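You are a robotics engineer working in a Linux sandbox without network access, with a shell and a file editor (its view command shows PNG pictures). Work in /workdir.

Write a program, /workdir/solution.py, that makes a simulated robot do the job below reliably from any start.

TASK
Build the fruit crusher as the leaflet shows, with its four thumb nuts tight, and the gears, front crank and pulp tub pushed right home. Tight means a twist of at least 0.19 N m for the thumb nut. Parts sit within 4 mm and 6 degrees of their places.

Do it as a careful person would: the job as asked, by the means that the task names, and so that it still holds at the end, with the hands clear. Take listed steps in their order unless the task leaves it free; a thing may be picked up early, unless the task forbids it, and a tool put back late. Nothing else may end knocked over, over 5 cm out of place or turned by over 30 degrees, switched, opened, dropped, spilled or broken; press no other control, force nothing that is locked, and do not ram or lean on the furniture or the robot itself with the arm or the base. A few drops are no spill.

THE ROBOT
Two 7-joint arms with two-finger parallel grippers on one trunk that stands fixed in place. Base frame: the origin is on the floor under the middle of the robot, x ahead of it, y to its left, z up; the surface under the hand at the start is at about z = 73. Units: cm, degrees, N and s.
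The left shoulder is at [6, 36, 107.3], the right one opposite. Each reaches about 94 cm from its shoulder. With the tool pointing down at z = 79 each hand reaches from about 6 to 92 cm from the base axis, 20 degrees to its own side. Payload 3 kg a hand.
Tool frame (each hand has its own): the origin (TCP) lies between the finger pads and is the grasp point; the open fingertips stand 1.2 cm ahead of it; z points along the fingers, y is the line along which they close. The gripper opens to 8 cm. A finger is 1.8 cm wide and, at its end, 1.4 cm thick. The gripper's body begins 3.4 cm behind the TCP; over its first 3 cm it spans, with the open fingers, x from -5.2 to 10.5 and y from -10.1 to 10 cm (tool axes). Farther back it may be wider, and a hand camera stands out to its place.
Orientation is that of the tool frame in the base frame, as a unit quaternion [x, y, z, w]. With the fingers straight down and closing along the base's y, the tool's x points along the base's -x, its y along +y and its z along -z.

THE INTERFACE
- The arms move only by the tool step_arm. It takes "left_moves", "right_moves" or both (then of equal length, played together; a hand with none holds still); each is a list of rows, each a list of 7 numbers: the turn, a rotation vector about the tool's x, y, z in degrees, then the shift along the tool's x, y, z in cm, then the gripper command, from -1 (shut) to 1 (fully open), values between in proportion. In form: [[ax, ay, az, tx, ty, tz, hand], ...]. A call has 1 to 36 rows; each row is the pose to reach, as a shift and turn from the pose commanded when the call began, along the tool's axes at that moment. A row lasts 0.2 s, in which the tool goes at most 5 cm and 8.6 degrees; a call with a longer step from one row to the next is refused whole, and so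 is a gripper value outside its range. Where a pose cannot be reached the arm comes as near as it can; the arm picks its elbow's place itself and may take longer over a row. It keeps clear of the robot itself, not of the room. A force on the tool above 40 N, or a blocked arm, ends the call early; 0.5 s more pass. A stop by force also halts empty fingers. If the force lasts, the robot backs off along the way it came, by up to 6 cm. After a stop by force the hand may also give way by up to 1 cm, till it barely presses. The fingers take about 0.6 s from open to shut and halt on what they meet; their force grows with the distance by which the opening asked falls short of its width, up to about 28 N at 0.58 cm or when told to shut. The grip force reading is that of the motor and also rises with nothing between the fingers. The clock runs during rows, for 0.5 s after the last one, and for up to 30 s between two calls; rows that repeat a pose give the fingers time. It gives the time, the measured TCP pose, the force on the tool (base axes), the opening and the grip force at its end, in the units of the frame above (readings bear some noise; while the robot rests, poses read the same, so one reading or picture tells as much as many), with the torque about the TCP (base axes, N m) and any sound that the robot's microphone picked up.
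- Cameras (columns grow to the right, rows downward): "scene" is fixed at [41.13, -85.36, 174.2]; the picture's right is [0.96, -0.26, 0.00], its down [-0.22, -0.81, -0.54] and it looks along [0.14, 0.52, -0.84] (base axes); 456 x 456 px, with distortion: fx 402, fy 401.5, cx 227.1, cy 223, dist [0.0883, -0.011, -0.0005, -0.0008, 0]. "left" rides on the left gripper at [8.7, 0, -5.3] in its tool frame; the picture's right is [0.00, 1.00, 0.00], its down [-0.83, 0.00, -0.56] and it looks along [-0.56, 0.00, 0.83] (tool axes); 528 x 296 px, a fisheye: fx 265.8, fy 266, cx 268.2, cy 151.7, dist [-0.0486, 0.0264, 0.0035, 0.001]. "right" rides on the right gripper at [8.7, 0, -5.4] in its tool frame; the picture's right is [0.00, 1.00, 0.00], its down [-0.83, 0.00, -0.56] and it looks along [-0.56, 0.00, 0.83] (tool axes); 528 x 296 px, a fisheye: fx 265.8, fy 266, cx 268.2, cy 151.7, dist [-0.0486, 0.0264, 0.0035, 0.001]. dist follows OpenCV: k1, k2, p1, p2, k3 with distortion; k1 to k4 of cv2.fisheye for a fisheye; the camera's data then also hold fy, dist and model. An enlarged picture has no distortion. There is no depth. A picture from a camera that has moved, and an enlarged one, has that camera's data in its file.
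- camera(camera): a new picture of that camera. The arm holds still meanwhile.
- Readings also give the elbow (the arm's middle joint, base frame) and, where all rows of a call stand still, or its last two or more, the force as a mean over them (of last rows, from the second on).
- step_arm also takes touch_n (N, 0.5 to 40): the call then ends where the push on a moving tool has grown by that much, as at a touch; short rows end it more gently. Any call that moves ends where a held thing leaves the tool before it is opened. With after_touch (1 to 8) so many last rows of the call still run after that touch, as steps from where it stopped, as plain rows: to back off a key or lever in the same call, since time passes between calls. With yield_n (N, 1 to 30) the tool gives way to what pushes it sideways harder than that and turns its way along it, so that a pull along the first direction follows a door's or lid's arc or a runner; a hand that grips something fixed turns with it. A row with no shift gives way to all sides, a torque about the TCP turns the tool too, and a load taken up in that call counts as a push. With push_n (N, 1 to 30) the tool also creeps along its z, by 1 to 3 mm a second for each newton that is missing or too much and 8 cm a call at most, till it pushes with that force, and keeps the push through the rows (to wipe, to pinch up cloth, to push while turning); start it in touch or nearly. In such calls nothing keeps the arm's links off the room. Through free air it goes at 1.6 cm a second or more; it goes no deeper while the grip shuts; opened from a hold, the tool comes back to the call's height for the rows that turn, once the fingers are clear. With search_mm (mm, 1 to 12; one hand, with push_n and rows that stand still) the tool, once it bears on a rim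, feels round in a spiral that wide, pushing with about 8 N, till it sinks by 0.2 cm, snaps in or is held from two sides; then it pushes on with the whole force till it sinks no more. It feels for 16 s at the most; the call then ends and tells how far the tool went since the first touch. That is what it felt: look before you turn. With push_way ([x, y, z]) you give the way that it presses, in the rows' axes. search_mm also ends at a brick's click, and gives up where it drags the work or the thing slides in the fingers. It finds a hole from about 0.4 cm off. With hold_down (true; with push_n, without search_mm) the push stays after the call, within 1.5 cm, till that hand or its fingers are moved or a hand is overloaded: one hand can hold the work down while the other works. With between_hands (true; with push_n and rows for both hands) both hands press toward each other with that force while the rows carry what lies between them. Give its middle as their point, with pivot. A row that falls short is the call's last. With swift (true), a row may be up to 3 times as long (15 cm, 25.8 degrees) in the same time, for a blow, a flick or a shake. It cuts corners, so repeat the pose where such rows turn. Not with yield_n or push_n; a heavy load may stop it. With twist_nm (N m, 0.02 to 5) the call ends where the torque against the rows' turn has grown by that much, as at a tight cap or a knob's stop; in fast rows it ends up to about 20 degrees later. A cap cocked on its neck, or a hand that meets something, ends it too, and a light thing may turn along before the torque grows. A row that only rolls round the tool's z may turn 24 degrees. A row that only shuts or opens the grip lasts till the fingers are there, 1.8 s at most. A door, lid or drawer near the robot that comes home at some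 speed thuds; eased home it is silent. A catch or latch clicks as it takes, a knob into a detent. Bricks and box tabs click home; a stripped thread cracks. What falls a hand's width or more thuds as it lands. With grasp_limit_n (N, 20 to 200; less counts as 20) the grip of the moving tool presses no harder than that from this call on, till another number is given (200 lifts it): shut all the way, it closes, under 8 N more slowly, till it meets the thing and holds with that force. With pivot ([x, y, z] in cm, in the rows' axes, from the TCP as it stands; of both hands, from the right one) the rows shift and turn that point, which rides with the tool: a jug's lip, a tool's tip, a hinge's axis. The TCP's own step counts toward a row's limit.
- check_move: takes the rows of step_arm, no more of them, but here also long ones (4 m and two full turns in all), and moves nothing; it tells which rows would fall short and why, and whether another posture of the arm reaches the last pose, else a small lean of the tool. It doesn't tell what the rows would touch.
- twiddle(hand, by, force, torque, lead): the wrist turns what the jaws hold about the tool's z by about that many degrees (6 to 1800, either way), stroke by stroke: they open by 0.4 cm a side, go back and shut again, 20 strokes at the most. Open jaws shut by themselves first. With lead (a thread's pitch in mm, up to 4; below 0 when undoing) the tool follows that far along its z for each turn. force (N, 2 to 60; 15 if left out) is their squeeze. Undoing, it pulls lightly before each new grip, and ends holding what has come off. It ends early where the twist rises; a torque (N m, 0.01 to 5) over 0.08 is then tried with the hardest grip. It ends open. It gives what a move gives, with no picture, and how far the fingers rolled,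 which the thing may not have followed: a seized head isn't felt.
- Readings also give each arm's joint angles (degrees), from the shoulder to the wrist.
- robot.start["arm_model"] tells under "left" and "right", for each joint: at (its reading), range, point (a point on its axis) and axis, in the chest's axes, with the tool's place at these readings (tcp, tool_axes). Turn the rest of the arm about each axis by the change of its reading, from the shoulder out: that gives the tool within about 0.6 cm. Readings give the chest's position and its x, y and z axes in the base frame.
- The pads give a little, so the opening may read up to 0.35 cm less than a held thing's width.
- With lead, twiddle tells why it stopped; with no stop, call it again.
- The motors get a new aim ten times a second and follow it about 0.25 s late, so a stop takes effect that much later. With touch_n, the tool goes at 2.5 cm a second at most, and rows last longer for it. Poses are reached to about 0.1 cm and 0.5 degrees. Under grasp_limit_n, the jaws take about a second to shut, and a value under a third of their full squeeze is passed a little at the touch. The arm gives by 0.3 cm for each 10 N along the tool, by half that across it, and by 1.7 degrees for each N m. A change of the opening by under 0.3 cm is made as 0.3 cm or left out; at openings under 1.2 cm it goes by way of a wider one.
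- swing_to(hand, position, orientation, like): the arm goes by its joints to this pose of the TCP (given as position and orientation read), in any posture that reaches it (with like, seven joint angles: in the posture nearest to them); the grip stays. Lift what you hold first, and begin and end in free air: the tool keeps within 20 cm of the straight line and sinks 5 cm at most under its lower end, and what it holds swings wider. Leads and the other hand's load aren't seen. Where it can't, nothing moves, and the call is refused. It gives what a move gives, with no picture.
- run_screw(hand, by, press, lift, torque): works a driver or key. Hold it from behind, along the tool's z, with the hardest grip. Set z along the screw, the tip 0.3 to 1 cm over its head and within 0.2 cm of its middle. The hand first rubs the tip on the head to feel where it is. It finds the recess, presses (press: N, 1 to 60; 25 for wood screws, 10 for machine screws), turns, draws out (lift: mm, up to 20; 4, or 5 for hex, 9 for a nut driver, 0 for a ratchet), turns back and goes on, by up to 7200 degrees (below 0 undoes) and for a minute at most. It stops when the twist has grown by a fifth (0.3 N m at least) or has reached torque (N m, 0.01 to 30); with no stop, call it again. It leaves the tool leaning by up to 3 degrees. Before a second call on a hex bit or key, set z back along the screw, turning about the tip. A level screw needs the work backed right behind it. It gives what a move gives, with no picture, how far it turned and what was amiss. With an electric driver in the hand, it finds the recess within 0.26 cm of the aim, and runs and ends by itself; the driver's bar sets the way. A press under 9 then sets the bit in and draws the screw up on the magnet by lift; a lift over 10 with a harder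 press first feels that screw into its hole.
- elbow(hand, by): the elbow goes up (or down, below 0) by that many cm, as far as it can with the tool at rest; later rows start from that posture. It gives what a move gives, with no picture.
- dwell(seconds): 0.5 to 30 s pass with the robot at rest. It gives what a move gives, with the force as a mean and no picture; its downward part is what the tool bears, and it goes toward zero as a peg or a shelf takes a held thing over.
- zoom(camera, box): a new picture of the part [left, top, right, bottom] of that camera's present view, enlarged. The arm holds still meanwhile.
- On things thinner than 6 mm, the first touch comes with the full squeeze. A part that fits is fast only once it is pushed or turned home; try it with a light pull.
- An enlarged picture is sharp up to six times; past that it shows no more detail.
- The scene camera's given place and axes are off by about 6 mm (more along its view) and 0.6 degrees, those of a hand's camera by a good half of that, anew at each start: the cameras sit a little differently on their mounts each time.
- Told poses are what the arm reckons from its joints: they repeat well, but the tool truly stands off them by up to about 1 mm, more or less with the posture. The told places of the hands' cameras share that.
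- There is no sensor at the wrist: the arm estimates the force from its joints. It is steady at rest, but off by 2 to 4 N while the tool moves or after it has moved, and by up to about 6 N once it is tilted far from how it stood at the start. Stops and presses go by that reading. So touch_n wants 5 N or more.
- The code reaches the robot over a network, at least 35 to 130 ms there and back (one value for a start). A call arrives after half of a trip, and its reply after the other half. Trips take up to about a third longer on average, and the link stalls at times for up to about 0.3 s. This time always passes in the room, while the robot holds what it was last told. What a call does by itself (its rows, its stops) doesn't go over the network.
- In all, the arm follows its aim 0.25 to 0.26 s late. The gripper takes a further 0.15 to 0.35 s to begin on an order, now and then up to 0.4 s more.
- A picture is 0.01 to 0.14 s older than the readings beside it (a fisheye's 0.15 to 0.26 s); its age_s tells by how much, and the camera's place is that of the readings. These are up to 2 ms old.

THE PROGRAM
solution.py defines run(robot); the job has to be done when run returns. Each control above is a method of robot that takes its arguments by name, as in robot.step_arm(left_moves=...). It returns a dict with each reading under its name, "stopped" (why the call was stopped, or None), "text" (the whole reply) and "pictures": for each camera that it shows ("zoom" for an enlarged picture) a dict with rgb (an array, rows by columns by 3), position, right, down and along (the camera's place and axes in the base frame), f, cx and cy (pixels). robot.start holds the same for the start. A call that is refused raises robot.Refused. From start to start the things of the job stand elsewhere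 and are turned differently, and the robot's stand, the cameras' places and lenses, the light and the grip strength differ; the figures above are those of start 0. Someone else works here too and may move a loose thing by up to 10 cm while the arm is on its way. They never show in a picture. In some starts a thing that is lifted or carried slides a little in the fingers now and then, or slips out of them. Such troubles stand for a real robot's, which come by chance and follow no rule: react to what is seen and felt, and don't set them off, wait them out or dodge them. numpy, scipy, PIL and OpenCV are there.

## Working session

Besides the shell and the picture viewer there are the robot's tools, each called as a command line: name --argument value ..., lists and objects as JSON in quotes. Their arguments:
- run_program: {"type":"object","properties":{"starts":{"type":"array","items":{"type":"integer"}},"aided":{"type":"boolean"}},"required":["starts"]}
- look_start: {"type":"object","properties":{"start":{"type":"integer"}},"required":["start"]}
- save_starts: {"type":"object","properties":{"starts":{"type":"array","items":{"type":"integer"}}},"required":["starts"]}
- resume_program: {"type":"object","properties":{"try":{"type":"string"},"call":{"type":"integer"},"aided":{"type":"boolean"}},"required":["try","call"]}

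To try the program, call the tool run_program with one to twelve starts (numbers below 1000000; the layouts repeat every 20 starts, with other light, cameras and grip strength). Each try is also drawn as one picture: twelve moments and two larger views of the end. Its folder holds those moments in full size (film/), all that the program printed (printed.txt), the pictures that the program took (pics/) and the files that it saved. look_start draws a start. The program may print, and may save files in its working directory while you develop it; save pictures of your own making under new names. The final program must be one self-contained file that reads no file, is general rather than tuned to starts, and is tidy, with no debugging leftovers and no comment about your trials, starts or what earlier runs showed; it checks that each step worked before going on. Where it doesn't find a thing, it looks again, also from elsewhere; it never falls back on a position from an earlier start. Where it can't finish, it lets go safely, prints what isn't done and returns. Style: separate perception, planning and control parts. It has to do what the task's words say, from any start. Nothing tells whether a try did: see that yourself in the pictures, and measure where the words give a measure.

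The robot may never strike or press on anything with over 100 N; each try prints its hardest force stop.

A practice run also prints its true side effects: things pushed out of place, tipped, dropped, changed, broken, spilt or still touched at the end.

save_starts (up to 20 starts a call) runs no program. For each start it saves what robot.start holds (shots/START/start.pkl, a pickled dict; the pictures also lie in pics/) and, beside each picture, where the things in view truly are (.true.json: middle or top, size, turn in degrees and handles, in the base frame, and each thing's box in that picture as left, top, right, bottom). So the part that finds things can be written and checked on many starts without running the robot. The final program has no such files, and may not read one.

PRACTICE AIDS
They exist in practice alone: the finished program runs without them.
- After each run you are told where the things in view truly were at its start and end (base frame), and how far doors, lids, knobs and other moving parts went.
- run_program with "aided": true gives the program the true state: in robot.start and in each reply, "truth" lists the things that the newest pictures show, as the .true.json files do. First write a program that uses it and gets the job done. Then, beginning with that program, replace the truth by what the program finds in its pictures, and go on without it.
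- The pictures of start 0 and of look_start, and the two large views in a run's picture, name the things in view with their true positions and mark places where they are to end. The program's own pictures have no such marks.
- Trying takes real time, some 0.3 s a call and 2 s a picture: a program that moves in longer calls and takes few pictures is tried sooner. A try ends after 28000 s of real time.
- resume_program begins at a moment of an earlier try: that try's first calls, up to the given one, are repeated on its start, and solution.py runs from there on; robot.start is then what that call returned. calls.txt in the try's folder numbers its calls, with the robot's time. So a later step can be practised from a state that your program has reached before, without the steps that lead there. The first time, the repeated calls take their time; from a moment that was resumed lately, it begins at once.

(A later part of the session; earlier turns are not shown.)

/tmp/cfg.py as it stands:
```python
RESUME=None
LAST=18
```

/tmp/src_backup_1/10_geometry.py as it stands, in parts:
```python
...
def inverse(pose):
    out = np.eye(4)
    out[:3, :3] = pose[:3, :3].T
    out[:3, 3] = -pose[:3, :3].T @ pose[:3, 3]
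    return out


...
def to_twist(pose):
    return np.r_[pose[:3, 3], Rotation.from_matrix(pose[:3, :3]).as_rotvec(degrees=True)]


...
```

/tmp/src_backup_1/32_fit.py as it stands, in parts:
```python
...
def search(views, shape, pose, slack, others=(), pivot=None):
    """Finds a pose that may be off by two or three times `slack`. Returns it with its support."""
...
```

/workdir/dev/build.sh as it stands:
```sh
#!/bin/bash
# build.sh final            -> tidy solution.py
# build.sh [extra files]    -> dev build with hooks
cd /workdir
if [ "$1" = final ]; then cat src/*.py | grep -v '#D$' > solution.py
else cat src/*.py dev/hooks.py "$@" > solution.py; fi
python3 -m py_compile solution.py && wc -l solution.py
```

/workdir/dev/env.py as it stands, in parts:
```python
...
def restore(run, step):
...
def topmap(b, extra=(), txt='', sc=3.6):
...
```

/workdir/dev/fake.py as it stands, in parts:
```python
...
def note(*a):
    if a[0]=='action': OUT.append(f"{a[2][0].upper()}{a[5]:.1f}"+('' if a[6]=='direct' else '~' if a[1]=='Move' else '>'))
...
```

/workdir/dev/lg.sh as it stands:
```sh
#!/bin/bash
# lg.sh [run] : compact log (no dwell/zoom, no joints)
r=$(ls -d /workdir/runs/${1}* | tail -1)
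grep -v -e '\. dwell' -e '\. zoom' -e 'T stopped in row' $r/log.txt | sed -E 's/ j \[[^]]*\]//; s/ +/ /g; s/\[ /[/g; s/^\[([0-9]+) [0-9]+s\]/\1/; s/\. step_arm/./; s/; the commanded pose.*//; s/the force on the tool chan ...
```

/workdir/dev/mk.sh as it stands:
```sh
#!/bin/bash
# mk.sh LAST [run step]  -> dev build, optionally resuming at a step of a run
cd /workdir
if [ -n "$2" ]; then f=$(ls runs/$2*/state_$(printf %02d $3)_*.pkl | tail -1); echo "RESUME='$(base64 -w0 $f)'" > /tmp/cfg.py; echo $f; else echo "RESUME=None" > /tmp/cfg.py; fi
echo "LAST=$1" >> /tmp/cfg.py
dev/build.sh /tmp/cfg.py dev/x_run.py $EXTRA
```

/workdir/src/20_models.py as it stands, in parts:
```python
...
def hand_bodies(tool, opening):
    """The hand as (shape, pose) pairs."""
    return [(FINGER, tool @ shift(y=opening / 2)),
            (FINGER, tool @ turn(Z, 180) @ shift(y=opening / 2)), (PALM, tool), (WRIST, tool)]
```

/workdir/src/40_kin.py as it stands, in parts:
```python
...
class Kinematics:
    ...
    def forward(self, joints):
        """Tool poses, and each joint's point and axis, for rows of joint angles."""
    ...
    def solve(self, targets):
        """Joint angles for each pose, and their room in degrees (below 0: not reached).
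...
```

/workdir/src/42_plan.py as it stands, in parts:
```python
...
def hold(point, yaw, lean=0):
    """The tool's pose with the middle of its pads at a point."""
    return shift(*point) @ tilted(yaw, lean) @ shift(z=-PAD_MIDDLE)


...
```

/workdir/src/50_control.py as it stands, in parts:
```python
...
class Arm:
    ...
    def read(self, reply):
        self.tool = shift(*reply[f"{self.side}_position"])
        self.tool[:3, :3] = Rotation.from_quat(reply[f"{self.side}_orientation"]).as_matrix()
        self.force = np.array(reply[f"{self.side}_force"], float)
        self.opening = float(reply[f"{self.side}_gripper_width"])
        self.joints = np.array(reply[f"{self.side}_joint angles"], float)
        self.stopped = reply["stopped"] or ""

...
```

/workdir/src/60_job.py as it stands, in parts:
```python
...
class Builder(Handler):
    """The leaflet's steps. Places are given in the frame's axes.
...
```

```bash
cd /workdir && ls runs/027_start122 | head -40 | tr '\n' ' '; ls runs/027_start122/pics | sed -n 1,400p | sort -n | tr '\n' ' ' | cut -c1-900; echo; cat dev/hooks.py dev/x_run.py
```

```text
calls.txt film film.png log.txt o0083.jpg o0089.jpg o0093.jpg o0096.jpg o0103.jpg o0106.jpg o0112.jpg pics printed.txt shown.pkl solution.py state_00_0.pkl state_01_78.pkl state_02_103.pkl views.pkl 000_left.json 000_left.png 000_right.json 000_right.png 000_scene.json 000_scene.png 005_zoom.json 005_zoom.png 008_zoom.json 008_zoom.png 012_zoom.json 012_zoom.png 016_zoom.json 016_zoom.png 020_zoom.json 020_zoom.png 023_zoom.json 023_zoom.png 027_zoom.json 027_zoom.png 033_zoom.json 033_zoom.png 037_zoom.json 037_zoom.png 040_zoom.json 040_zoom.png 044_zoom.json 044_zoom.png 047_zoom.json 047_zoom.png 051_zoom.json 051_zoom.png 057_zoom.json 057_zoom.png 062_zoom.json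 062_zoom.png 067_zoom.json 067_zoom.png 070_zoom.json 070_zoom.png 074_zoom.json 074_zoom.png 080_zoom.json 080_zoom.png 084_zoom.json 084_zoom.png 087_zoom.json 087_zoom.png 091_zoom.json 091_zoom.png 094_zoom.json 094_zoom.png 101_zoom.json 101_zoom.png 108_zoom.json 108_zoom.png 113_zoom.json 113_zoom.png 116_zoom.json 116_zoom.png 124_zoom.json 124_zoom.png 128_zoom.json 128_zoom.png 134_zoom.json 134_zoom.png 140_z



# ---------------------------------------------------------------- dev hooks
import time as _time, pickle as _pickle, os as _os
np.set_printoptions(suppress=True, linewidth=200, precision=2)
_CALLS = [0]
_T0 = _time.time()
def note(*a):
    with open('log.txt', 'a') as f: print(f'[{_CALLS[0]} {_time.time()-_T0:.0f}s]', *[np.round(x, 3) if isinstance(x, (float, np.floating)) else x for x in a], file=f)
def keep_view(arm, view):
    view.call = _CALLS[0]
    with open('views.pkl', 'ab') as f:
        _pickle.dump(dict(call=_CALLS[0], side=arm.side, tool=arm.tool, opening=arm.opening, correction=arm.correction, truth=_TRUTH[0]), f)
_TRUTH = [None]
class Logged:
    def __init__(s, robot): s._r = robot; s.start = robot.start; s.Refused = robot.Refused
    def __getattr__(s, name):
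        if name.startswith('_'): raise AttributeError(name)
        def call(**kw):
            try: r = getattr(s._r, name)(**kw)
            except s.Refused as e:
                note('  REFUSED', name, e); raise
            _CALLS[0] += 1
            if r.get('truth') is not None: _TRUTH[0] = r['truth']
            h = kw.get('hand') or kw.get('camera') or ('left' if 'left_moves' in kw else 'right')
            o = {k: v for k, v in kw.items() if not k.endswith('_moves') and k not in ('hand', 'box', 'camera')}
            if name == 'zoom' or h + '_position' not in r: note('  .', name, h[0], r['text'][:300] if name == 'check_move' else '')
            else:
                rows = kw.get(h + '_moves', [])
                note('  .', name, h[0], len(rows), np.array(rows[-1]) if rows else '', o or '', 'p', np.array(r[h + '_position']), 'F', np.array(r[h + '_force']).round(1), 'M', np.array(r[h + '_moment']),
                     'w', r[h + '_gripper_width'], 'g', r[h + '_grasp_force'], 'j', np.array(r[h + '_joint angles']).round().astype(int), r['stopped'] or '')
                extra = [l for l in r['text'].split('\n') if l.strip() and not l.startswith(('left_', 'right_', 'chest', 'time', 'truth', 'left joints', 'right joints'))]
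                if extra: note('    T', ' | '.join(extra)[:500])
            return r
        return call
def show(view, items, others=(), txt=''):
    im = np.ascontiguousarray(view.rgb[:, :, ::-1])
    for k, (sh, T) in enumerate(items):
        px = view.edges_of(sh, T, [o for j, o in enumerate(items) if j != k] + list(others))[1]
        for p in px: cv2.circle(im, tuple(np.round(p * 16).astype(int)), 10, (255, 0, 255) if k == 0 else (0, 255, 255), -1, cv2.LINE_AA, 4)
    cv2.putText(im, txt, (3, 520), 0, 0.6, (0, 0, 255), 2)
    cv2.imwrite(f'o{_CALLS[0]:04d}.jpg', im, [cv2.IMWRITE_JPEG_QUALITY, 88])
    names = {id(v): k for k, v in SHAPES.items()}
    with open('shown.pkl', 'ab') as f:
        _pickle.dump(dict(call=view.call, txt=txt, items=[(names.get(id(s)), T) for s, T in items], others=[(names.get(id(s)), T) for s, T in others]), f)

def save_state(b, k):
    d = dict(step=k, calls=_CALLS[0], start={a: v for a, v in b.robot.start.items() if a not in ('pictures', 'truth')},
             pics={s: {a: (v if a != 'rgb' else v[:4, :4]) for a, v in b.robot.start['pictures'][s].items()} for s in ('left', 'right')},
             arms={a.side: {x: v for x, v in a.__dict__.items() if x not in ('robot', 'kinematics')} for a in (b.left, b.right)},
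             frames={a.side: f for a, f in b.frames.items()}, arm=b.arm.side, level=b.scene.level, headroom=b.headroom, footprints=b.scene.footprints,
             things=[{x: v for x, v in t.__dict__.items() if x != 'shape'} for t in b.scene.things])
    _pickle.dump(d, open(f'state_{k:02d}_{_CALLS[0]}.pkl', 'wb'))
def run(robot):
    import base64
    robot = Logged(robot); first = 0
    if RESUME:
        d = _pickle.loads(base64.b64decode(RESUME)); robot.start = dict(d['start'], pictures=d['pics'])
    b = Builder(robot)
    if RESUME:
        first, _CALLS[0] = d['step'], d['calls']
        for a in (b.left, b.right): a.__dict__.update(d['arms'][a.side]); b.frames[a] = d['frames'][a.side]
        b.arm, b.scene.level, b.headroom = getattr(b, d['arm']), d['level'], d['headroom'] or 6.5
        for t in d['things']: b.scene.things.append(Thing(t['kind'], t['pose'])); b.scene.things[-1].__dict__.update(t)
        b.scene.footprints = d.get('footprints', np.vstack([apply(t.pose, t.shape.corners)[:, :2] for t in b.scene.things]))
    for k, step in enumerate(b.steps()):
        if first <= k <= LAST + 1:
            save_state(b, k)
            if k > LAST: break
            note('=====', k, step[0])
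            if not b.attempt(*step):
                print('GAVE UP at', k, step[0]); break
    else: print('BUILT')
    b.attempt('clear', b.stand_clear)
```

```bash
cd /workdir && dev/lg.sh 027_start138 260 | grep -B7 -A2 "SETBACK" | head -70; grep -E '^\[(25[0-9]|26[0-9]) ' runs/027_start138/log.txt | grep -o -E '^\[[0-9]+|j \[[^]]*\]' | tr '\n' ' ' | head -c 1500
```

```text
80 action Move right block [28.31 25.9 74.34] -1.674 direct
81 . l 12 [17.4 -13.28 -43.49 27.72 40.2 15.64 1. ] p [54.28 27.75 111.29] F [-1. -2.1 -2.1] w 8.01 g 0.0 
82 . l 11 [7.27 -14.34 -47.46 32.36 25.14 9.04 1. ] p [30.08 62.01 111.63] F [1.1 -1.8 -0.5] w 8.01 g 0.0 
83 . elbow l 0 {'by': 30} p [30.12 61.99 111.68] F [-2.3 -0.3 -0.1] w 8.01 g 0.1 
83 T left hand out of reach, approached as far as the arm can: row 1
84 . r 14 [4.06 -4.44 -32.19 -0.28 55.9 17.2 -0.07] p [58.17 -13.79 94.53] F [-2.4 0.2 0.2] w 3.69 g 0.0 
84 REFUSED step_arm row 1 steps farther than a row can; nothing moved
84 SETBACK rear left bearing block row 1 steps farther than a row can; nothing moved
85 action Move right block [28.31 25.9 74.34] -1.673 direct
86 . r 14 [-5.4 2.01 -22.46 28.97 41.46 6.8 -0.07] p [28.15 25.92 82.75] F [-0.6 -1.6 1.6] w 3.69 g 0.1 
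--
276 . l 8 [0. 0. 0. 0. 0. -7.5 -0.38] p [45.01 -19.35 94.93] F [1.4 -0.5 -1.3] w 2.47 g 0.0 
278 frame [-0.05 0.02 -0.03 0.04 -0.06 0.03] 0.738
278 inspect bar [-0. 5.55 12.97 0.03 0.24 -0.21] 0.939
278 ===== 8 right keeper bar
278 action Move left bar [29.9 -26.34 73.5 ] 3.897 DETOUR
279 . l 16 [-5.71 6.38 90.48 15.28 -16.36 13.03 -0.28] p [31.07 -35.14 92.48] F [-1.6 -1.2 -0.2] w 2.89 g 0.1 
279 T left hand out of reach, approached as far as the arm can: row 12 (row 12: the arm would meet the other arm; short by 1.5 cm and 5.0 degrees)
279 SETBACK right keeper bar the left arm fell short 
280 action Move left bar [29.9 -26.34 73.5 ] 3.897 DETOUR
281 . l 5 [-0.62 0.59 5.42 -1.73 -1.37 10.4 -0.28] p [30.4 -35.21 89.65] F [-0.2 -2.9 0.6] w 2.89 g 0.1 
281 T left hand out of reach, approached as far as the arm can: row 2 (row 2: the arm would meet the other arm; short by 2.9 cm and 2.0 degrees)
281 SETBACK right keeper bar the left arm fell short 
282 action Move left bar [29.9 -26.34 73.5 ] 3.897 DETOUR
283 . l 7 [-1.34 -0.05 3.75 -1.49 -0.52 7.58 -0.28] p [30.37 -35.22 89.64] F [-0.2 -3. 0.6] w 2.89 g 0.1 
283 T left hand out of reach, approached as far as the arm can: row 1 (row 1: the arm would meet the other arm; short by 1.9 cm and 3.0 degrees)
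283 SETBACK right keeper bar the left arm fell short 
284 action Move left bar [29.9 -26.34 73.5 ] 3.897 DETOUR
285 . l 7 [-1.34 -0.05 3.75 -1.49 -0.52 7.58 -0.28] p [30.37 -35.22 89.64] F [-0.2 -2.9 0.7] w 2.89 g 0.0 
285 T left hand out of reach, approached as far as the arm can: row 1 (row 1: the arm would meet the other arm; short by 1.9 cm and 3.0 degrees)
285 SETBACK right keeper bar the left arm fell short 
286 action Move left bar [29.9 -26.34 73.5 ] 3.897 DETOUR
287 . l 7 [-1.34 -0.05 3.75 -1.49 -0.52 7.58 -0.28] p [30.37 -35.22 89.64] F [-0.1 -2.9 0.6] w 2.89 g 0.0 
287 T left hand out of reach, approached as far as the arm can: row 1 (row 1: the arm would meet the other arm; short by 1.9 cm and 3.0 degrees)
287 SETBACK right keeper bar the left arm fell short 
288 action Move left bar [29.9 -26.34 73.5 ] 3.897 DETOUR
289 . l 7 [-1.34 -0.05 3.75 -1.49 -0.52 7.58 -0.28] p [30.37 -35.22 89.64] F [-0.2 -2.9 0.7] w 2.89 g 0.1 
289 T left hand out of reach, approached as far as the arm can: row 1 (row 1: the arm would meet the other arm; short by 1.9 cm and 3.0 degrees)
289 SETBACK right keeper bar the left arm fell short 
290 . l 15 [-8.87 21.12 -36.77 51.59 32.54 -5.91 -0.28] p [60.24 16.84 101.66] F [1.4 -2.6 -0.5] w 2.89 g 0.1 
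291 . l 15 [31.5 -5.87 -78.15 53.26 5.19 13.72 -0.28] p [29.99 61.88 111.73] F [0. -0.9 1. ] w 2.89 g 0.1 
[250 j [ 132   23 -136  162   58   47 -143] [251 j [ 132   23 -136  162   58   47 -143] [252 [252 [252 [252 [252 [253 j [  87   47 -143  145   27   77  -42] [254 j [ 106   40 -158  146   15   72  -31] [254 [255 j [ 14  10  13 128  -9  42  -6] [256 j [ 47  36  26 112 -25  38   4] [257 j [ 107   40 -158  146   14   72  -31] [258 [258 [259 j [ 49  40  24 111 -28  34   6] [260 j [ 50  45  22 109 -29  31   6] [261 j [ 50  45  22 109 -29  31   7] [262 j [ 48  39  25 111 -26  35   5] [263 j [ 107   40 -158  146   14   72  -31] [264 [264 [265 j [ 44  27  24 104 -15  53  24] [266 j [44 32 13 96 -9 52 60] [267 j [ 107   40 -158  146   14   72  -31] [268 [268 [268 [268 [269 j [43 34 13 97 -8 50 60] 
```

```bash
cd /workdir && cat src/40_kin.py; sed -n 1,75p src/10_geometry.py
```

```text
# ======================================================================================
# Planning
# ======================================================================================

FOREARM_RADIUS = 5.5


class Kinematics:
    """One arm's joints, for telling beforehand which poses it reaches with room to spare."""

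    def __init__(self, model, chest):
        self.at = np.array(model["at"], float)
        self.low, self.high = np.array(model["range"], float).T
        self.points = apply(chest, model["point"])
        self.axes = unit(np.array(model["axis"]) @ chest[:3, :3].T)
        tool = shift(*model["tcp"])
        tool[:3, :3] = Rotation.from_matrix(np.array(model["tool_axes"]).T).as_matrix()
        self.tool = chest @ tool
        self.shoulder = self.points[0]

    def forward(self, joints):
        """Tool poses, and each joint's point and axis, for rows of joint angles."""
        chain = np.tile(np.eye(4), (len(joints), 1, 1))
        points, axes = [], []
        for point, axis, angles in zip(self.points, self.axes, np.radians(joints - self.at).T):
            points.append(chain[:, :3, :3] @ point + chain[:, :3, 3])
            axes.append(chain[:, :3, :3] @ axis)
            link = np.tile(np.eye(4), (len(joints), 1, 1))
            link[:, :3, :3] = Rotation.from_rotvec(np.outer(angles, axis)).as_matrix()
            link[:, :3, 3] = point - link[:, :3, :3] @ point
            chain = chain @ link
        return chain @ self.tool, np.stack(points, 1), np.stack(axes, 1)

    def forearm(self, joints):
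        """For rows of joint angles, the middles of balls of FOREARM_RADIUS that cover the forearm."""
        _, points, axes = self.forward(joints)
        back = unit(points[:, 3] - points[:, 5])
        return np.stack([points[:, 5] + along * back + aside * axes[:, 5]
                         for along in (0, 7, 14, 21) for aside in (-5, 0, 5)], axis=1)

    def bearing(self, point):
        return heading(np.asarray(point)[:2] - self.shoulder[:2])

    def _descend(self, joints, targets, ease, low, high):
        """Moves the joints toward the targets within limits. Tells which have arrived."""
        for _ in range(22):
            poses, points, axes = self.forward(joints)
            spin = Rotation.from_matrix(targets[:, :3, :3] @ poses[:, :3, :3].transpose(0, 2, 1))
            error = np.c_[(targets[:, :3, 3] - poses[:, :3, 3]) / 30, spin.as_rotvec()][..., None]
            levers = np.cross(axes, poses[:, None, :3, 3] - points) / 30
            jacobian = np.concatenate([levers, axes], axis=2)
            free = ease * np.where((joints > low) & (joints < high), 1, 0.05)
            jacobian = jacobian * free[..., None]
            damping = 0.001 + 0.02 * np.abs(error).max(axis=1, keepdims=True)
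            normal = jacobian.transpose(0, 2, 1) @ jacobian + damping * np.eye(6)
            step = np.degrees(jacobian @ np.linalg.solve(normal, error))[..., 0] * free
            step *= np.minimum(1, 20 / (np.abs(step).max(axis=1, keepdims=True) + 1e-9))
            joints = np.clip(joints + step, low, high)
        return joints, np.abs(error).max(axis=(1, 2)) < 0.006

    def _room(self, joints):
        room = np.minimum(joints - self.low, self.high - joints)
        room[:, 2] = 40 - np.abs(joints[:, 2]) / 2
        room[:, 3] = np.minimum(3 * room[:, 3], joints[:, 3] - 33)
        room[:, 4] -= 50
        room[:, 6] -= 15
        return room.min(axis=1)

    def solve(self, targets):
        """Joint angles for each pose, and their room in degrees (below 0: not reached).

        The elbow stays up, unless swinging it aside spares the wrist its limits.
        """
        targets = np.array(targets)
        joints = np.tile([0, 10, 0, 115, 0, 60, 0.0], (len(targets), 1))
        wrists = targets[:, :3, 3] - 20 * targets[:, :3, 2]
        joints[:, 0] = self.axes[0, 2] * heading((wrists - self.shoulder).T)
        poses, _, axes = self.forward(joints)
        rest = Rotation.from_matrix(targets[:, :3, :3] @ poses[:, :3, :3].transpose(0, 2, 1))
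        joints[:, 6] = np.einsum("ij,ij->i", rest.as_rotvec(degrees=True), axes[:, 6])
        spin_freely = np.eye(7)[6] * 360
        joints, arrived = self._descend(joints, targets, np.array([1, 1, 0.1, 1, 1, 1, 1]),
                                        self.low - spin_freely, self.high + spin_freely)
        middle = (self.low[6] + self.high[6]) / 2
        joints[:, 6] = middle + wrap(joints[:, 6] - middle)
        room = np.where(arrived, self._room(joints), -99)
        cramped = np.flatnonzero(arrived & (room < 6) & (joints[:, 3] > 90))
        if len(cramped):
            margin = np.array([10, 10, 0, 3, 70, 10, 25])
            swung, arrived = self._descend(joints[cramped], targets[cramped], np.ones(7),
                                           self.low + margin, self.high - margin)
            better = arrived & (self._room(swung) > 6)
            joints[cramped[better]], room[cramped[better]] = swung[better], 6
        return joints, room


def bounds(shape, pose):
    corners = apply(pose, shape.corners)
    return corners.min(axis=0), corners.max(axis=0)


class Obstacles:
    """The table and what stands on it, as (shape, pose) pairs."""

    def __init__(self, level, bodies):
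        self.level = level
        self.bodies = [(shape, pose, *bounds(shape, pose), apply(pose, shape.points))
                       for shape, pose in bodies]

    def forearm_room(self, kinematics, joints):
        """For rows of joint angles, the forearm's distance from the obstacles."""
        balls = kinematics.forearm(joints).reshape(-1, 3)
        least = np.full(len(balls), FOREARM_RADIUS + 10)
        for shape, pose, low, high, _ in self.bodies:
            to_bounds = np.linalg.norm(balls - np.clip(balls, low, high), axis=1)
            near = to_bounds < least
            if near.any():
                to_shape = np.maximum(shape.distance(apply(inverse(pose), balls[near])), to_bounds[near])
                least[near] = np.minimum(least[near], to_shape)
        return least.reshape(len(joints), -1).min(axis=1) - FOREARM_RADIUS

    def clearance(self, movers, enough=3.0, table=True):
        """The least distance of the moving bodies from the obstacles, up to `enough`."""
        least = enough
        for shape, pose in movers:
            low, high = bounds(shape, pose)
            if table:
                least = min(least, low[2] - self.level)
            own = apply(pose, shape.points)
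            for other, place, other_low, other_high, points in self.bodies:
                margin = max(least, 0)
                start = np.maximum(low, other_low) - margin
                end = np.minimum(high, other_high) + margin
                if (start > end).any():
                    continue
                for solid, at, probes in ((other, place, own), (shape, pose, points)):
                    probes = probes[((probes > start) & (probes < end)).all(axis=1)]
                    if len(probes):
                        least = min(least, solid.distance(apply(inverse(at), probes)).min())
        return least


def route(kinematics, joints, start, goal, movers, obstacles, margin=2.5):
    """Poses that lead up, across as the joints go, and down, no higher than obstacles demand.

    `movers` gives the hand's bodies, with its load, at a tool pose.
    """
    final = kinematics.solve([goal])[0][0]
    count = 2 + int(max(gap(start, goal)[0] / 2.5, np.abs(final - joints)[3:].max() / 10))
    fractions = np.linspace(0, 1, count)
    swing = kinematics.forward(np.linspace(joints, final, count))[0]
    first, last = twist_between(swing[0], start), twist_between(swing[-1], goal)
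    across = [nudged(pose, first + part * (last - first)) for pose, part in zip(swing, fractions)]
    for pose, z in zip(across, np.linspace(start[2, 3], goal[2, 3], count)):
        pose[2, 3] = z

    def raised(pose):
        return shift(z=max(0, height - pose[2, 3])) @ pose

    height = min(start[2, 3], goal[2, 3])
    for pose in across:
        while obstacles.clearance(movers(raised(pose)), margin) < margin:
            height = max(height, pose[2, 3]) + 1
    return [raised(pose) for pose in across] + [goal]
"""Builds the fruit crusher of the leaflet with a two-armed robot.

The file has six parts: geometry, the kit's models, perception, planning, control and the job.
Lengths are in cm, angles in degrees and forces in N. A pose is a 4 x 4 matrix.
"""
import collections
import functools
import itertools

import cv2
import numpy as np
from scipy.spatial import ConvexHull
from scipy.spatial.transform import Rotation

# ======================================================================================
# Geometry
# ======================================================================================

X, Y, Z = np.eye(3)


def shift(x=0.0, y=0.0, z=0.0):
    pose = np.eye(4)
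    pose[:3, 3] = x, y, z
    return pose


def turn(axis, angle=1.0):
    pose = np.eye(4)
    pose[:3, :3] = cv2.Rodrigues(np.radians(np.asarray(axis, float) * angle))[0]
    return pose


def inverse(pose):
    out = np.eye(4)
    out[:3, :3] = pose[:3, :3].T
    out[:3, 3] = -pose[:3, :3].T @ pose[:3, 3]
    return out


def apply(pose, points):
    return np.asarray(points, float) @ pose[:3, :3].T + pose[:3, 3]


def from_axes(origin, axes):
    pose = shift(*origin)
    pose[:3, :3] = Rotation.from_matrix(np.transpose(axes)).as_matrix()
    return pose


def nudged(pose, twist):
    """The pose after a twist (a shift and a rotation vector) in base axes at its own origin."""
    out = turn(twist[3:]) @ pose
    out[:3, 3] = pose[:3, 3] + twist[:3]
    return out


def from_twist(twist):
    return shift(*twist[:3]) @ turn(twist[3:])


def to_twist(pose):
    return np.r_[pose[:3, 3], Rotation.from_matrix(pose[:3, :3]).as_rotvec(degrees=True)]


def twist_between(start, goal):
    spin = Rotation.from_matrix(goal[:3, :3] @ start[:3, :3].T)
    return np.r_[goal[:3, 3] - start[:3, 3], spin.as_rotvec(degrees=True)]


def blend(start, goal, fraction):
    return nudged(start, fraction * twist_between(start, goal))


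def gap(first, second):
```

```bash
cd /workdir && for r in 129 131 132 137 138; do echo "== $r"; python3 - <<EOF
import re
prev={}
for l in open('/workdir/runs/027_start$r/log.txt'):
    m=re.match(r'\[(\d+) \d+s\]\s+\. (\w+) ([lr]) .*p \[([^\]]*)\].* j \[([^\]]*)\]',l)
    if not m or m[2]=='dwell': continue
    j=[int(x) for x in m[5].split()]; p=[round(float(x)) for x in m[4].split()]
    if m[2]=='elbow' and int(m[1])<480: print(m[1],m[3],p,prev[m[3]],'->',j)
    prev[m[3]]=j
EOF
done
```

```text
== 129
48 l [54, 0, 105] [11, 16, 30, 101, -15, 73, -33] -> [11, 16, 30, 101, -15, 73, -33]
52 l [61, -6, 105] [3, 27, 43, 94, -27, 59, -136] -> [9, 24, 35, 95, -22, 58, -139]
209 r [52, -4, 102] [88, 32, -53, 99, -7, 85, -54] -> [72, 24, -33, 99, -17, 87, -46]
289 r [30, -62, 112] [-5, -46, -34, 145, -25, 76, 6] -> [-27, -38, -17, 146, -11, 71, -7]
368 r [30, -62, 112] [-6, -46, -34, 145, -24, 76, 5] -> [-28, -39, -16, 146, -10, 71, -7]
379 l [47, -11, 94] [15, 25, 37, 111, -19, 49, 91] -> [22, 23, 28, 111, -14, 48, 88]
396 l [30, 62, 112] [-7, -45, -33, 145, -24, 76, 5] -> [-32, -38, -13, 146, -8, 71, -10]
430 r [58, -17, 91] [-21, 17, 38, 130, 27, 33, -98] -> [-21, 17, 38, 130, 27, 33, -98]
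454 r [53, -17, 88] [-13, 16, 34, 131, -10, 43, 29] -> [-13, 16, 34, 131, -10, 43, 29]
468 r [53, -17, 90] [-41, 14, 57, 140, 46, 31, -115] -> [-18, 10, 34, 139, 54, 36, -120]
477 r [51, -17, 95] [-12, -1, 34, 141, 6, 36, -43] -> [-12, -1, 34, 141, 6, 36, -43]
== 131
52 l [66, -6, 105] [3, 36, 45, 82, -33, 65, -135] -> [18, 30, 22, 83, -18, 61, -142]
275 r [30, -62, 112] [-4, -46, -35, 146, -25, 76, 6] -> [-43, -37, -4, 147, -2, 70, -15]
304 r [60, -10, 92] [-8, 24, 35, 116, -19, 45, 38] -> [3, 21, 24, 116, -12, 44, 33]
319 r [40, 34, 84] [42, 69, 44, 57, -44, 68, -103] -> [55, 61, 17, 59, -17, 62, -112]
398 r [39, 4, 84] [10, 24, 38, 133, -29, 31, 71] -> [17, 22, 31, 133, -23, 30, 67]
== 132
45 l [40, -8, 106] [19, 4, 31, 117, 9, 63, 69] -> [19, 4, 31, 117, 9, 63, 69]
52 l [50, -7, 105] [12, 10, 34, 113, -13, 51, -143] -> [12, 10, 34, 113, -13, 51, -143]
184 r [67, 1, 83] [4, 52, 34, 86, -33, 53, -161] -> [18, 47, 16, 87, -15, 48, -171]
233 r [45, -47, 84] [20, 13, -38, 144, 30, 47, -137] -> [20, 13, -38, 144, 30, 47, -136]
244 r [42, -4, 102] [84, 12, -35, 114, -19, 86, -36] -> [84, 12, -35, 114, -19, 86, -36]
314 r [45, -11, 92] [-14, 1, 46, 144, -1, 35, -146] -> [-14, 1, 46, 144, -1, 35, -146]
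387 r [27, 13, 111] [37, 20, 36, 88, -8, 106, 7] -> [37, 20, 36, 88, -8, 106, 7]
450 r [32, -49, 89] [10, -24, -47, 168, -13, 41, -132] -> [-23, -17, -8, 168, 11, 41, -148]
454 r [46, -17, 95] [-5, -9, 30, 150, 14, 35, -46] -> [-5, -9, 30, 150, 14, 35, -46]
478 r [48, -17, 88] [-11, 16, 33, 130, -1, 57, 22] -> [-11, 16, 33, 130, -1, 57, 22]
== 137
183 r [55, 3, 83] [8, 38, 32, 109, -30, 41, -2] -> [32, 33, 7, 111, -6, 36, -17]
244 r [72, -14, 102] [55, 60, -45, 57, -18, 97, -69] -> [44, 55, -22, 55, -35, 102, -62]
476 r [83, -21, 95] [37, 85, -94, 44, 89, 97, -7] -> [18, 58, -15, 48, 13, 75, 7]
== 138
2 l [30, 62, 112] [-9, -44, -31, 146, -22, 75, 3] -> [-42, -37, -5, 147, -3, 70, -14]
47 l [40, -27, 106] [32, 39, 40, 73, -15, 78, 82] -> [35, 38, 35, 73, -11, 77, 80]
51 l [46, -20, 105] [26, 38, 45, 75, -31, 86, -27] -> [40, 32, 22, 76, -18, 82, -34]
55 l [50, -28, 106] [35, 44, 35, 66, -31, 70, -139] -> [40, 41, 26, 66, -24, 68, -142]
83 l [30, 62, 112] [-11, -43, -30, 146, -21, 74, 2] -> [-26, -39, -18, 146, -11, 72, -7]
176 r [25, 1, 83] [22, 11, 37, 153, -20, 19, 77] -> [22, 11, 37, 153, -20, 19, 77]
226 r [50, -63, 84] [16, 33, -52, 126, 56, 55, -147] -> [-10, 22, -25, 128, 40, 45, -137]
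237 r [42, -24, 102] [137, 46, -108, 144, 6, 67, -77] -> [161, 21, -130, 143, -20, 70, -54]
254 r [30, -62, 112] [87, 47, -143, 145, 27, 77, -42] -> [106, 40, -158, 146, 15, 72, -31]
292 l [30, 62, 112] [-140, 85, 129, 140, -56, 110, 37] -> [-162, 61, 132, 143, -40, 88, 21]
```

```bash
cd /workdir && grep -E '^\[(279|281|283) .*step_arm' runs/027_start138/log.txt | grep -o -E 'j \[[^]]*\]'; cat > /tmp/a.py <<'EOF'
exec(open('/workdir/dev/env.py').read())
b=restore('027_start138',8)
import re
J=[[int(x) for x in re.search(r' j \[([^\]]*)\]',l)[1].split()] for l in open('/workdir/runs/027_start138/log.txt') if re.match(r'\[(279|281) .*step_arm',l)]
T,P,A=b.left.kinematics.forward(np.array(J,float))
print(T.round(2)); print(P.round(1))
T2,P2,A2=b.right.kinematics.forward(b.right.joints[None]); print(b.right.joints,T2.round(2),P2.round(1))
print(b.left.kinematics.low,b.left.kinematics.high)
cv2.imwrite('/workdir/view/map.png',topmap(b,[(s,p,(0,0,255)) for s,p in hand_bodies(T[1],3)+hand_bodies(T2[0],8)],sc=5))
EOF
python3 /tmp/a.py
```

```text
j [ 56  56  28  58 -25  78  -5]
j [ 39  82  83  54 -78  96   6]
j [ 39  82  83  54 -78  96   6]
[[[ -0.07   1.    -0.01  30.41]
  [  0.99   0.07   0.12 -35.14]
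  [  0.12   0.    -0.99  91.99]
  [  0.     0.     0.     1.  ]]

 [[ -0.06   1.    -0.02  30.95]
  [  0.99   0.06   0.12 -35.11]
  [  0.12  -0.01  -0.99  90.02]
  [  0.     0.     0.     1.  ]]]
[[[  6.   36.  107.3]
  [  6.   36.  107.3]
  [ 20.7  14.3 125. ]
  [ 19.7   8.7 118.9]
  [ 29.2 -29.  113.6]
  [ 29.2 -29.  113.6]
  [ 30.5 -36.3 101.9]]

 [[  6.   36.  107.3]
  [  6.   36.  107.3]
  [ 30.3  16.3 111.7]
  [ 25.3   9.8 110.7]
  [ 31.7 -28.9 111.6]
  [ 31.7 -28.9 111.6]
  [ 31.1 -36.3  99.9]]]
[ 105.9   39.8 -157.6  146.    14.8   72.4  -31.3] [[[ -0.87   0.5   -0.    29.92]
  [  0.5    0.87   0.   -62.14]
  [  0.     0.    -1.   111.58]
  [  0.     0.     0.     1.  ]]] [[[  6.  -36.  107.3]
  [  6.  -36.  107.3]
  [  0.5 -16.6 131.6]
  [  5.1 -21.3 136.5]
  [ 25.7 -54.5 132.3]
  [ 25.7 -54.5 132.3]
  [ 29.9 -62.2 121.6]]]
[-164.  -99. -164.    6. -164.  -33. -209.] [164.  99. 164. 174. 164. 179. 119.]
```

View /workdir/runs/027_start138/film.png

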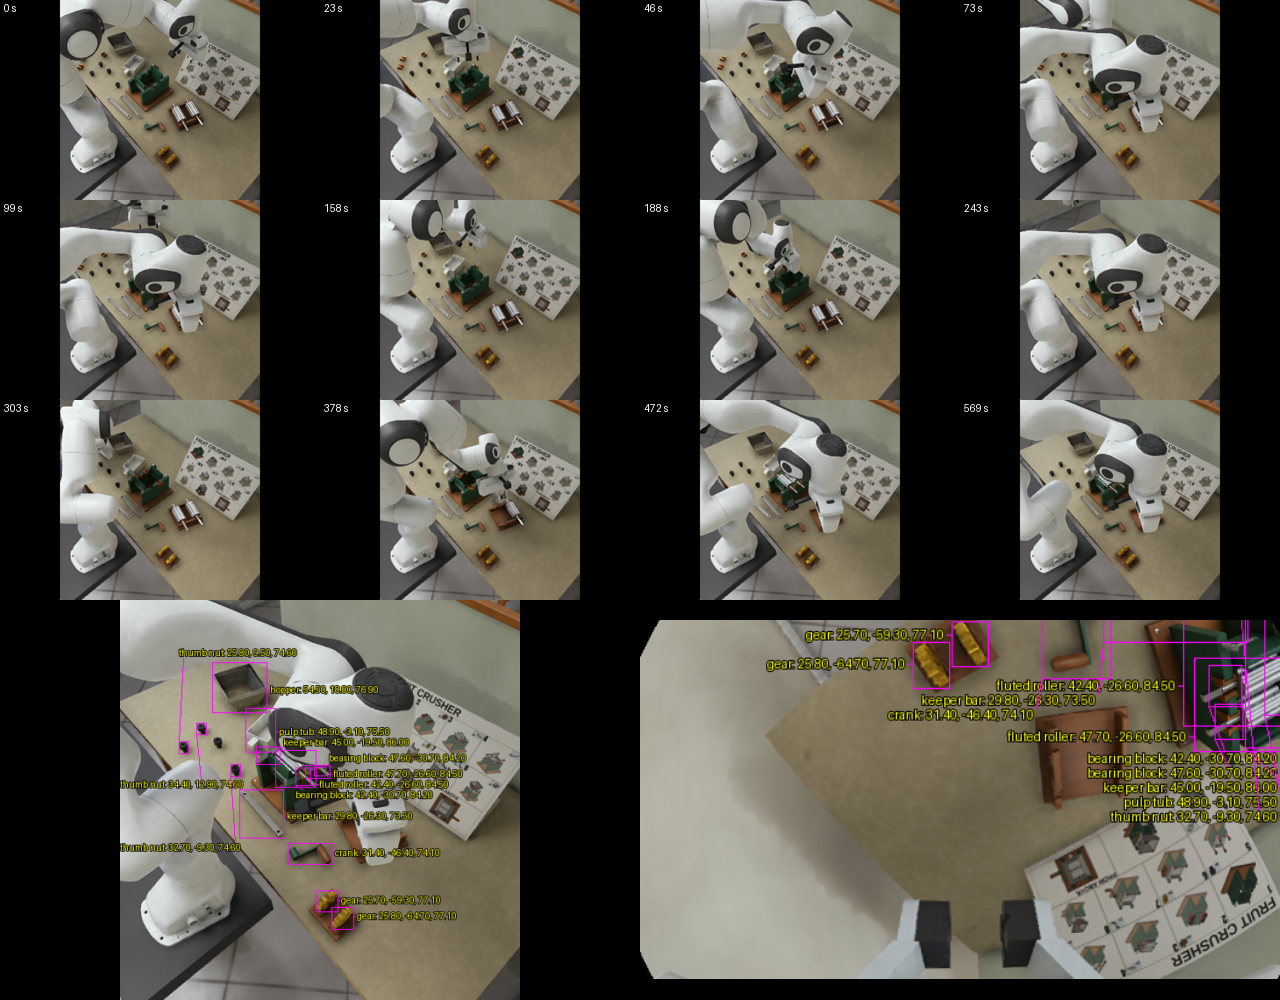

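```bash
cd /workdir
cat > /tmp/x.py <<'EOF'

def _exp(self, *a):
    r = self.robot
    for off, yaw in (([24, -26, 4], -30), ([10, -42, 4], -70), ([-2, -45, 4], -90)):
        self.arm = self.right
        goal = hold(self.right.kinematics.shoulder + off, yaw)
        J = self.right.kinematics.solve([goal])[0][0]
        try:
            self.right.read(r.swing_to(hand='right', position=goal[:3, 3].tolist(), orientation=Rotation.from_matrix(goal[:3, :3]).as_quat().tolist(), like=J.tolist()))
        except r.Refused as e: note('refused', e)
        note('wanted', J)
        for x in (22, 30, 40):
            for y in (-15, -25, -35, -40):
                for yw in (-90, 0):
                    p = hold((x, y, 78), yw)
                    t = r.check_move(left_moves=[[*np.roll(to_twist(inverse(self.left.tool) @ p), 3).tolist(), 0]])['text']
                    note('CHECK', off, x, y, yw, self.left.kinematics.solve([p])[1].round(), t[:150].replace('\n', ' '))
Builder.fit_bar = _exp
Builder.stand_clear = lambda self: None
EOF
EXTRA=/tmp/x.py dev/mk.sh 8 027_start138 8
```

```text
runs/027_start138/state_08_278.pkl
2193 solution.py
```

resume_program --try "027_start138" --call 278 --aided true

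```text
start 138: the program ran to its end; ended at 534 s after 75 calls; force stops 0; side effects: none; picture: runs/028_start138/film.png
truly, at the start (base frame, cm): bearing block middle [28.3, 25.8, 74.3], turned 114.0 degrees; bearing block middle [23.3, 20.0, 74.3], turned -57.0 degrees; bearing block middle [41.3, 20.3, 74.3], turned -174.0 degrees; bearing block middle [60.1, -13.1, 74.3], turned -67.0 degrees; fluted roller middle [45.0, -51.4, 76.6], turned -18.0 degrees; gear middle [25.7, -59.3, 77.1], turned 1.0 degrees; keeper bar middle [24.2, -22.6, 73.5], turned 5.0 degrees; fluted roller middle [52.9, -54.0, 76.6], turned 162.0 degrees; gear middle [25.8, -64.7, 77.1], turned 1.0 degrees; keeper bar middle [29.8, -26.3, 73.5], turned -1.0 degrees; crank middle [31.4, -46.4, 74.1], turned -13.0 degrees; hopper middle [54.5, 18.8, 76.9], turned -13.0 degrees; pulp tub middle [48.9, -3.1, 75.5], turned -72.0 degrees; thumb nut middle [34.4, 12.9, 74.6], turned -64.0 degrees; thumb nut middle [25.8, 9.5, 74.6], turned -88.0 degrees; thumb nut middle [32.7, -9.3, 74.6], turned -85.0 degrees
truly, at the end (base frame, cm): bearing block middle [47.6, -19.4, 84.2], turned 90.0 degrees; bearing block middle [42.4, -19.4, 84.2], turned -90.0 degrees; bearing block middle [42.4, -30.7, 84.2], turned -90.0 degrees; bearing block middle [47.6, -30.7, 84.2], turned -90.0 degrees; fluted roller middle [47.7, -26.6, 84.5], turned 0.0 degrees; gear middle [25.7, -59.3, 77.1], turned 1.0 degrees; keeper bar middle [45.0, -19.5, 86.0], turned 90.0 degrees; fluted roller middle [42.5, -26.6, 84.5], turned 0.0 degrees; gear middle [25.8, -64.7, 77.1], turned 1.0 degrees; keeper bar middle [29.8, -26.3, 73.5], turned -1.0 degrees; crank middle [31.4, -46.4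, 74.1], turned -13.0 degrees; hopper middle [54.5, 18.8, 76.9], turned -13.0 degrees; pulp tub middle [48.9, -3.1, 75.5], turned -72.0 degrees; thumb nut middle [34.4, 12.9, 74.6], turned -64.0 degrees; thumb nut middle [25.8, 9.5, 74.6], turned -88.0 degrees; thumb nut middle [32.7, -9.3, 74.6], turned -85.0 degrees
```

```bash
cd /workdir; grep -E 'swing|wanted|refused' runs/028_start138/log.txt | cut -c1-420; grep CHECK runs/028_start138/log.txt | grep -v 'every row' | cut -c1-210
```

```text
[279 289s]   . swing_to r 0  {'position': [29.98559952057602, -62.01239711990411, 111.64], 'orientation': [0.2588190451025207, 0.9659258262890682, -1.584809575715882e-17, 5.914589856893348e-17], 'like': [-47.261140002012944, -36.84747359010785, 0.00038411281350838087, 146.5959878129262, -0.006850095901055226, 70.25577000207983, -17.28862532506099]} p [ 29.99 -62.03 111.69] F [0.3 0.7 1.4] M [-0.05  0.07 -0.19] w 1.69
[279 289s] wanted [-47.26 -36.85   0.   146.6   -0.01  70.26 -17.29]
[304 293s]   . swing_to r 0  {'position': [15.98559952057602, -78.01239711990411, 111.64], 'orientation': [0.573576436351046, 0.8191520442889919, -3.5121427342182706e-17, 5.015859645267624e-17], 'like': [-76.5763882641649, -22.036056123879913, 0.0003421798481427492, 134.96575999966353, -0.0062990066705869265, 67.07457196836677, -6.604491175010224]} p [ 15.96 -78.05 111.67] F [-0.3  0.3  1.1] M [ 0.04  0.04 -0.15] w 1
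[304 293s] wanted [-76.58 -22.04   0.   134.97  -0.01  67.07  -6.6 ]
[329 298s]   . swing_to r 0  {'position': [3.9855995205760193, -81.01239711990411, 111.64], 'orientation': [0.7071067811865475, 0.7071067811865475, -4.3297802811774664e-17, 4.3297802811774664e-17], 'like': [-92.51317174043169, -18.672485374919134, 0.0003333773225186521, 131.88620621760364, -0.006158683776974593, 66.79055007167733, -2.5414060204375915]} p [  3.93 -81.04 111.64] F [-0.5 -1.3  3.9] M [ 0.29 -0.07  0.03]
[329 298s] wanted [-92.51 -18.67   0.   131.89  -0.01  66.79  -2.54]
[284 290s] CHECK [24, -26, 4] 22 -35 -90 [40.] left hand would fall short: row 1 (row 1: the arm would meet the robot's body; short by 4.9 cm and 13.0 degrees; no clear posture reaches the last pos
[285 290s] CHECK [24, -26, 4] 22 -35 0 [27.] left hand would fall short: row 1 (row 1: the arm would meet the robot's body; short by 4.5 cm and 0.0 degrees; no clear posture reaches the last pose
[286 290s] CHECK [24, -26, 4] 22 -40 -90 [25.] left hand would fall short: row 1 (row 1: the arm would meet the other arm; short by 8.5 cm and 21.0 degrees; no clear posture reaches the last pose f
[287 291s] CHECK [24, -26, 4] 22 -40 0 [25.] left hand would fall short: row 1 (row 1: the arm would meet the other arm; short by 7.7 cm and 0.0 degrees; no clear posture reaches the last pose fr
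[302 292s] CHECK [24, -26, 4] 40 -40 -90 [-99.] left hand would fall short: row 1 (row 1: the arm is stretched; short by 4.2 cm and 13.0 degrees; no clear posture reaches the last pose from here)
[303 293s] CHECK [24, -26, 4] 40 -40 0 [-99.] left hand would fall short: row 1 (row 1: the arm is stretched; short by 4.4 cm and 0.0 degrees; no clear posture reaches the last pose from here)
[309 294s] CHECK [10, -42, 4] 22 -35 -90 [40.] left hand would fall short: row 1 (row 1: the arm would meet the robot's body; short by 4.4 cm and 12.0 degrees; no clear posture reaches the last pos
[310 294s] CHECK [10, -42, 4] 22 -35 0 [27.] left hand would fall short: row 1 (row 1: the arm would meet the robot's body; short by 3.8 cm and 0.0 degrees; no clear posture reaches the last pose
[311 294s] CHECK [10, -42, 4] 22 -40 -90 [25.] left hand would fall short: row 1 (row 1: the arm would meet the other arm; short by 8.5 cm and 21.0 degrees; no clear posture reaches the last pose f
[312 295s] CHECK [10, -42, 4] 22 -40 0 [25.] left hand would fall short: row 1 (row 1: the arm would meet the other arm; short by 8.8 cm and 0.0 degrees; no clear posture reaches the last pose fr
[327 297s] CHECK [10, -42, 4] 40 -40 -90 [-99.] left hand would fall short: row 1 (row 1: the arm is stretched; short by 4.2 cm and 13.0 degrees; no clear posture reaches the last pose from here)
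[328 297s] CHECK [10, -42, 4] 40 -40 0 [-99.] left hand would fall short: row 1 (row 1: the arm is stretched; short by 4.4 cm and 0.0 degrees; no clear posture reaches the last pose from here)
[334 298s] CHECK [-2, -45, 4] 22 -35 -90 [40.] left hand would fall short: row 1 (row 1: the arm would meet the robot's body; short by 4.4 cm and 12.0 degrees; no clear posture reaches the last pos
[335 298s] CHECK [-2, -45, 4] 22 -35 0 [27.] left hand would fall short: row 1 (row 1: the arm would meet the robot's body; short by 3.8 cm and 0.0 degrees; no clear posture reaches the last pose
[336 299s] CHECK [-2, -45, 4] 22 -40 -90 [25.] left hand would fall short: row 1 (row 1: the arm would meet the other arm; short by 6.4 cm and 16.0 degrees; no clear posture reaches the last pose f
[337 299s] CHECK [-2, -45, 4] 22 -40 0 [25.] left hand would fall short: row 1 (row 1: the arm would meet the other arm; short by 6.6 cm and 0.0 degrees; no clear posture reaches the last pose fr
[352 301s] CHECK [-2, -45, 4] 40 -40 -90 [-99.] left hand would fall short: row 1 (row 1: the arm is stretched; short by 4.2 cm and 13.0 degrees; no clear posture reaches the last pose from here)
[353 301s] CHECK [-2, -45, 4] 40 -40 0 [-99.] left hand would fall short: row 1 (row 1: the arm is stretched; short by 4.4 cm and 0.0 degrees; no clear posture reaches the last pose from here)
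```

```bash
cd /workdir && dev/lg.sh 027_start137 190 | grep -v -E '^[0-9]+ \. [lr] ' | awk '/action Move .* bar/{f=1} /action Move .* nut/{f=0} f' | awk 'NR<34 || /SETBACK|action|inspect|load/' | head -70;  dev/lg.sh 027_start137 330 | grep -B13 -A12 "SETBACK.*not tight" | grep -v '^[0-9]* T ' | cut -c1-260
```

```text
257 action Move right bar [55.45 -11.99 73.49] 5.303 direct
260 locate bar [0.03 0.05 -0.06 0.03 0.01 0.06] 0.83
266 load bar [0.14 -0.02 0.01 1.06 -0.59 -0.09] 0.76
270 load bar [0.1 -0.2 0.09 0.34 0.85 -0.29] 0.858
270 frame [-0.01 -0.07 -0.04 -0.02 -0.02 0.08] 0.798
270 line up [-0.05 0.23 -1.49 -0.87 -1.44 0.08]
273 load bar [0.16 -0.25 -0.06 -0.3 -0.12 -0.07] 0.9
273 frame [-0.06 -0.09 -0.05 -0.04 -0.07 0.07] 0.791
273 line up [-0.07 0.01 -0.14 -0.94 0.74 0.42]
274 slide [-0. -0. 0.04 -0.09 0.07 0.04] 
275 slide [-0.04 -0.02 -0.02 -0.09 0.07 0.04] 
276 slide [0.05 0.02 0.01 -0.09 0.07 0.04] 
280 frame [0.01 -0.07 -0.03 -0.08 0.02 0.03] 0.675
280 inspect bar [0.07 5.67 12.98 -0.05 0.26 -0.07] 0.921
280 ===== 8 right keeper bar
280 action Stroke right bar [79.74 -29.69 73.47] 4.331 DETOUR
283 shoved 0.025 [-0.5 2.3 2.1] False
285 action Move right bar [79.72 -32.69 73.46] 7.657 direct
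288 locate bar [0.02 -0.3 -0.05 0.13 -0.34 0.11] 0.996
294 load bar [-0.27 -0.24 -0.06 1.23 1.03 0.18] 0.897
297 load bar [-0.37 -0.21 0.03 0.28 0.4 0.27] 0.873
297 frame [-0.03 -0.08 -0.04 0.08 -0.2 0.05] 0.745
297 line up [-0.08 -0.08 -1.47 -0.93 0.43 -0.07]
300 load bar [-0.38 -0.2 0.05 0.26 0.47 0.22] 0.874
300 frame [-0.04 -0.09 -0.02 0.09 -0.06 -0.02] 0.699
300 line up [-0.06 -0.02 0.03 -0.14 0.16 -0.19]
301 slide [-0.03 0.02 -0. -0.09 0.19 0.19] 
303 slide [-0.06 -0.05 0.44 -0.09 0.07 -0.39] 
304 slide [0.07 0.01 0.04 -0.09 -0.04 -0.39] 
305 slide [-0.02 -0.04 -0.02 -0.09 -0.04 0.07] 
307 load bar [-0.72 -0.2 0.06 -1.23 1.59 -0.11] 0.862
307 frame [-0.04 -0.06 -0.02 0.09 -0.06 -0.03] 0.694
307 line up [-0.33 0.08 -0.02 -1.4 -1.08 -0.42]
310 load bar [-0.71 -0.22 0.07 -2.06 1.57 -0.07] 0.869
334 load bar [-0.68 -0.25 0.1 -2. 2.1 -0.02] 0.9
358 SETBACK right keeper bar the bar won't go in
367 action Move right bar [54.58 -15.77 73.46] 2.909 direct
376 load bar [0.02 -0.05 0.12 -0.46 -0.06 -0.06] 0.852
380 load bar [-0.14 0.02 0.03 0.41 0.18 -0.14] 0.815
383 load bar [-0.15 0.03 0.02 -0.32 0.38 -0.01] 0.793
390 inspect bar [-0.01 -5.6 13.12 -0.64 -1. -0.45] 0.907
466 . r 23 [-0. 0.21 -0.16 0. 0.03 1.77 -1. ] {'touch_n': 6} p [83.42 -20.58 90.98] F [-0.4 0.1 1.6] w 2.43 g 41.5 stopped in row 16 (right hand): TOUCH
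466 slide [0.06 -0.02 1.03 -0.2 -0.52 -0.15] stopped in row 16 (right hand): TOUCH
467 . twiddle r 0 {'by': 1260, 'force': 15, 'torque': 0.36, 'lead': 1.5} p [83.42 -20.68 90.72] F [-0.6 -0.8 -0.5] w 3.86 g 0.1 
468 . twiddle r 0 {'by': 1260, 'force': 15, 'torque': 0.36, 'lead': 1.5} p [83.5 -20.67 90.47] F [-1.2 -0.2 1.9] w 3.83 g 0.0 
469 . twiddle r 0 {'by': 1260, 'force': 15, 'torque': 0.36, 'lead': 1.5} p [83.54 -20.64 90.39] F [-1.2 -1.7 1.5] w 3.77 g 0.1 the twist at the wrist rose to the torque asked for
470 . twiddle r 0 {'by': 1260, 'force': 15, 'torque': 0.36, 'lead': 1.5} p [83.38 -20.79 90.41] F [-0.6 -2. 2.4] w 2.62 g 19.1 the arm has no room for the strokes
471 . r 5 [0. 0. 0. -0. 0. -3. -0.34] p [83.35 -20.83 93.38] F [-0.9 -1.3 0.6] w 2.62 g 0.1 
473 frame [-0.07 0.08 0.07 0.2 -0.01 -0.15] 0.714
473 inspect nut [8.41 -5.67 14.96 -0.36 0.85 0.08] 0.832
473 SETBACK rear right thumb nut the nut is not tight on its bar
475 . r 19 [-0.6 -0.69 -126.18 0.14 -0.07 -1.34 -0.05] p [83.52 -20.67 94.71] F [-0.3 -1.6 0.4] w 3.81 g 0.1 
476 . elbow r 0 {'by': 30} p [83.47 -20.58 94.72] F [-0.9 -0.2 1.2] w 3.81 g 0.0 
477 . r 10 [-0.28 -0.02 0.42 0.07 -0.08 4.99 -0.05] {'touch_n': 10} p [83.4 -20.68 89.76] F [0.3 -1. 3.2] w 3.81 g 0.0 
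478 . twiddle r 0 {'by': 1260, 'force': 15, 'torque': 0.36, 'lead': 1.5} p [83.48 -20.64 89.83] F [0. -0.7 -0.3] w 4.01 g 0.0 the twist at the wrist rose to the torque asked for
479 . twiddle r 0 {'by': 1260, 'force': 15, 'torque': 0.36, 'lead': 1.5} p [83.5 -20.61 89.88] F [1. -1.6 -0.3] w 3.98 g 0.0 the twist at the wrist rose to the torque asked for
480 . r 8 [0. 0. 0. 0. 0. -7.5 -0.01] p [83.44 -20.76 97.38] F [-0.5 -1.4 1.9] w 3.98 g 0.1 
482 frame [0.09 0.07 -0.01 -0.22 0.11 0.05] 0.695
482 inspect nut [8.52 -5.57 14.92 0.28 0.48 0.02] 0.829
482 ===== 12 front right thumb nut
```

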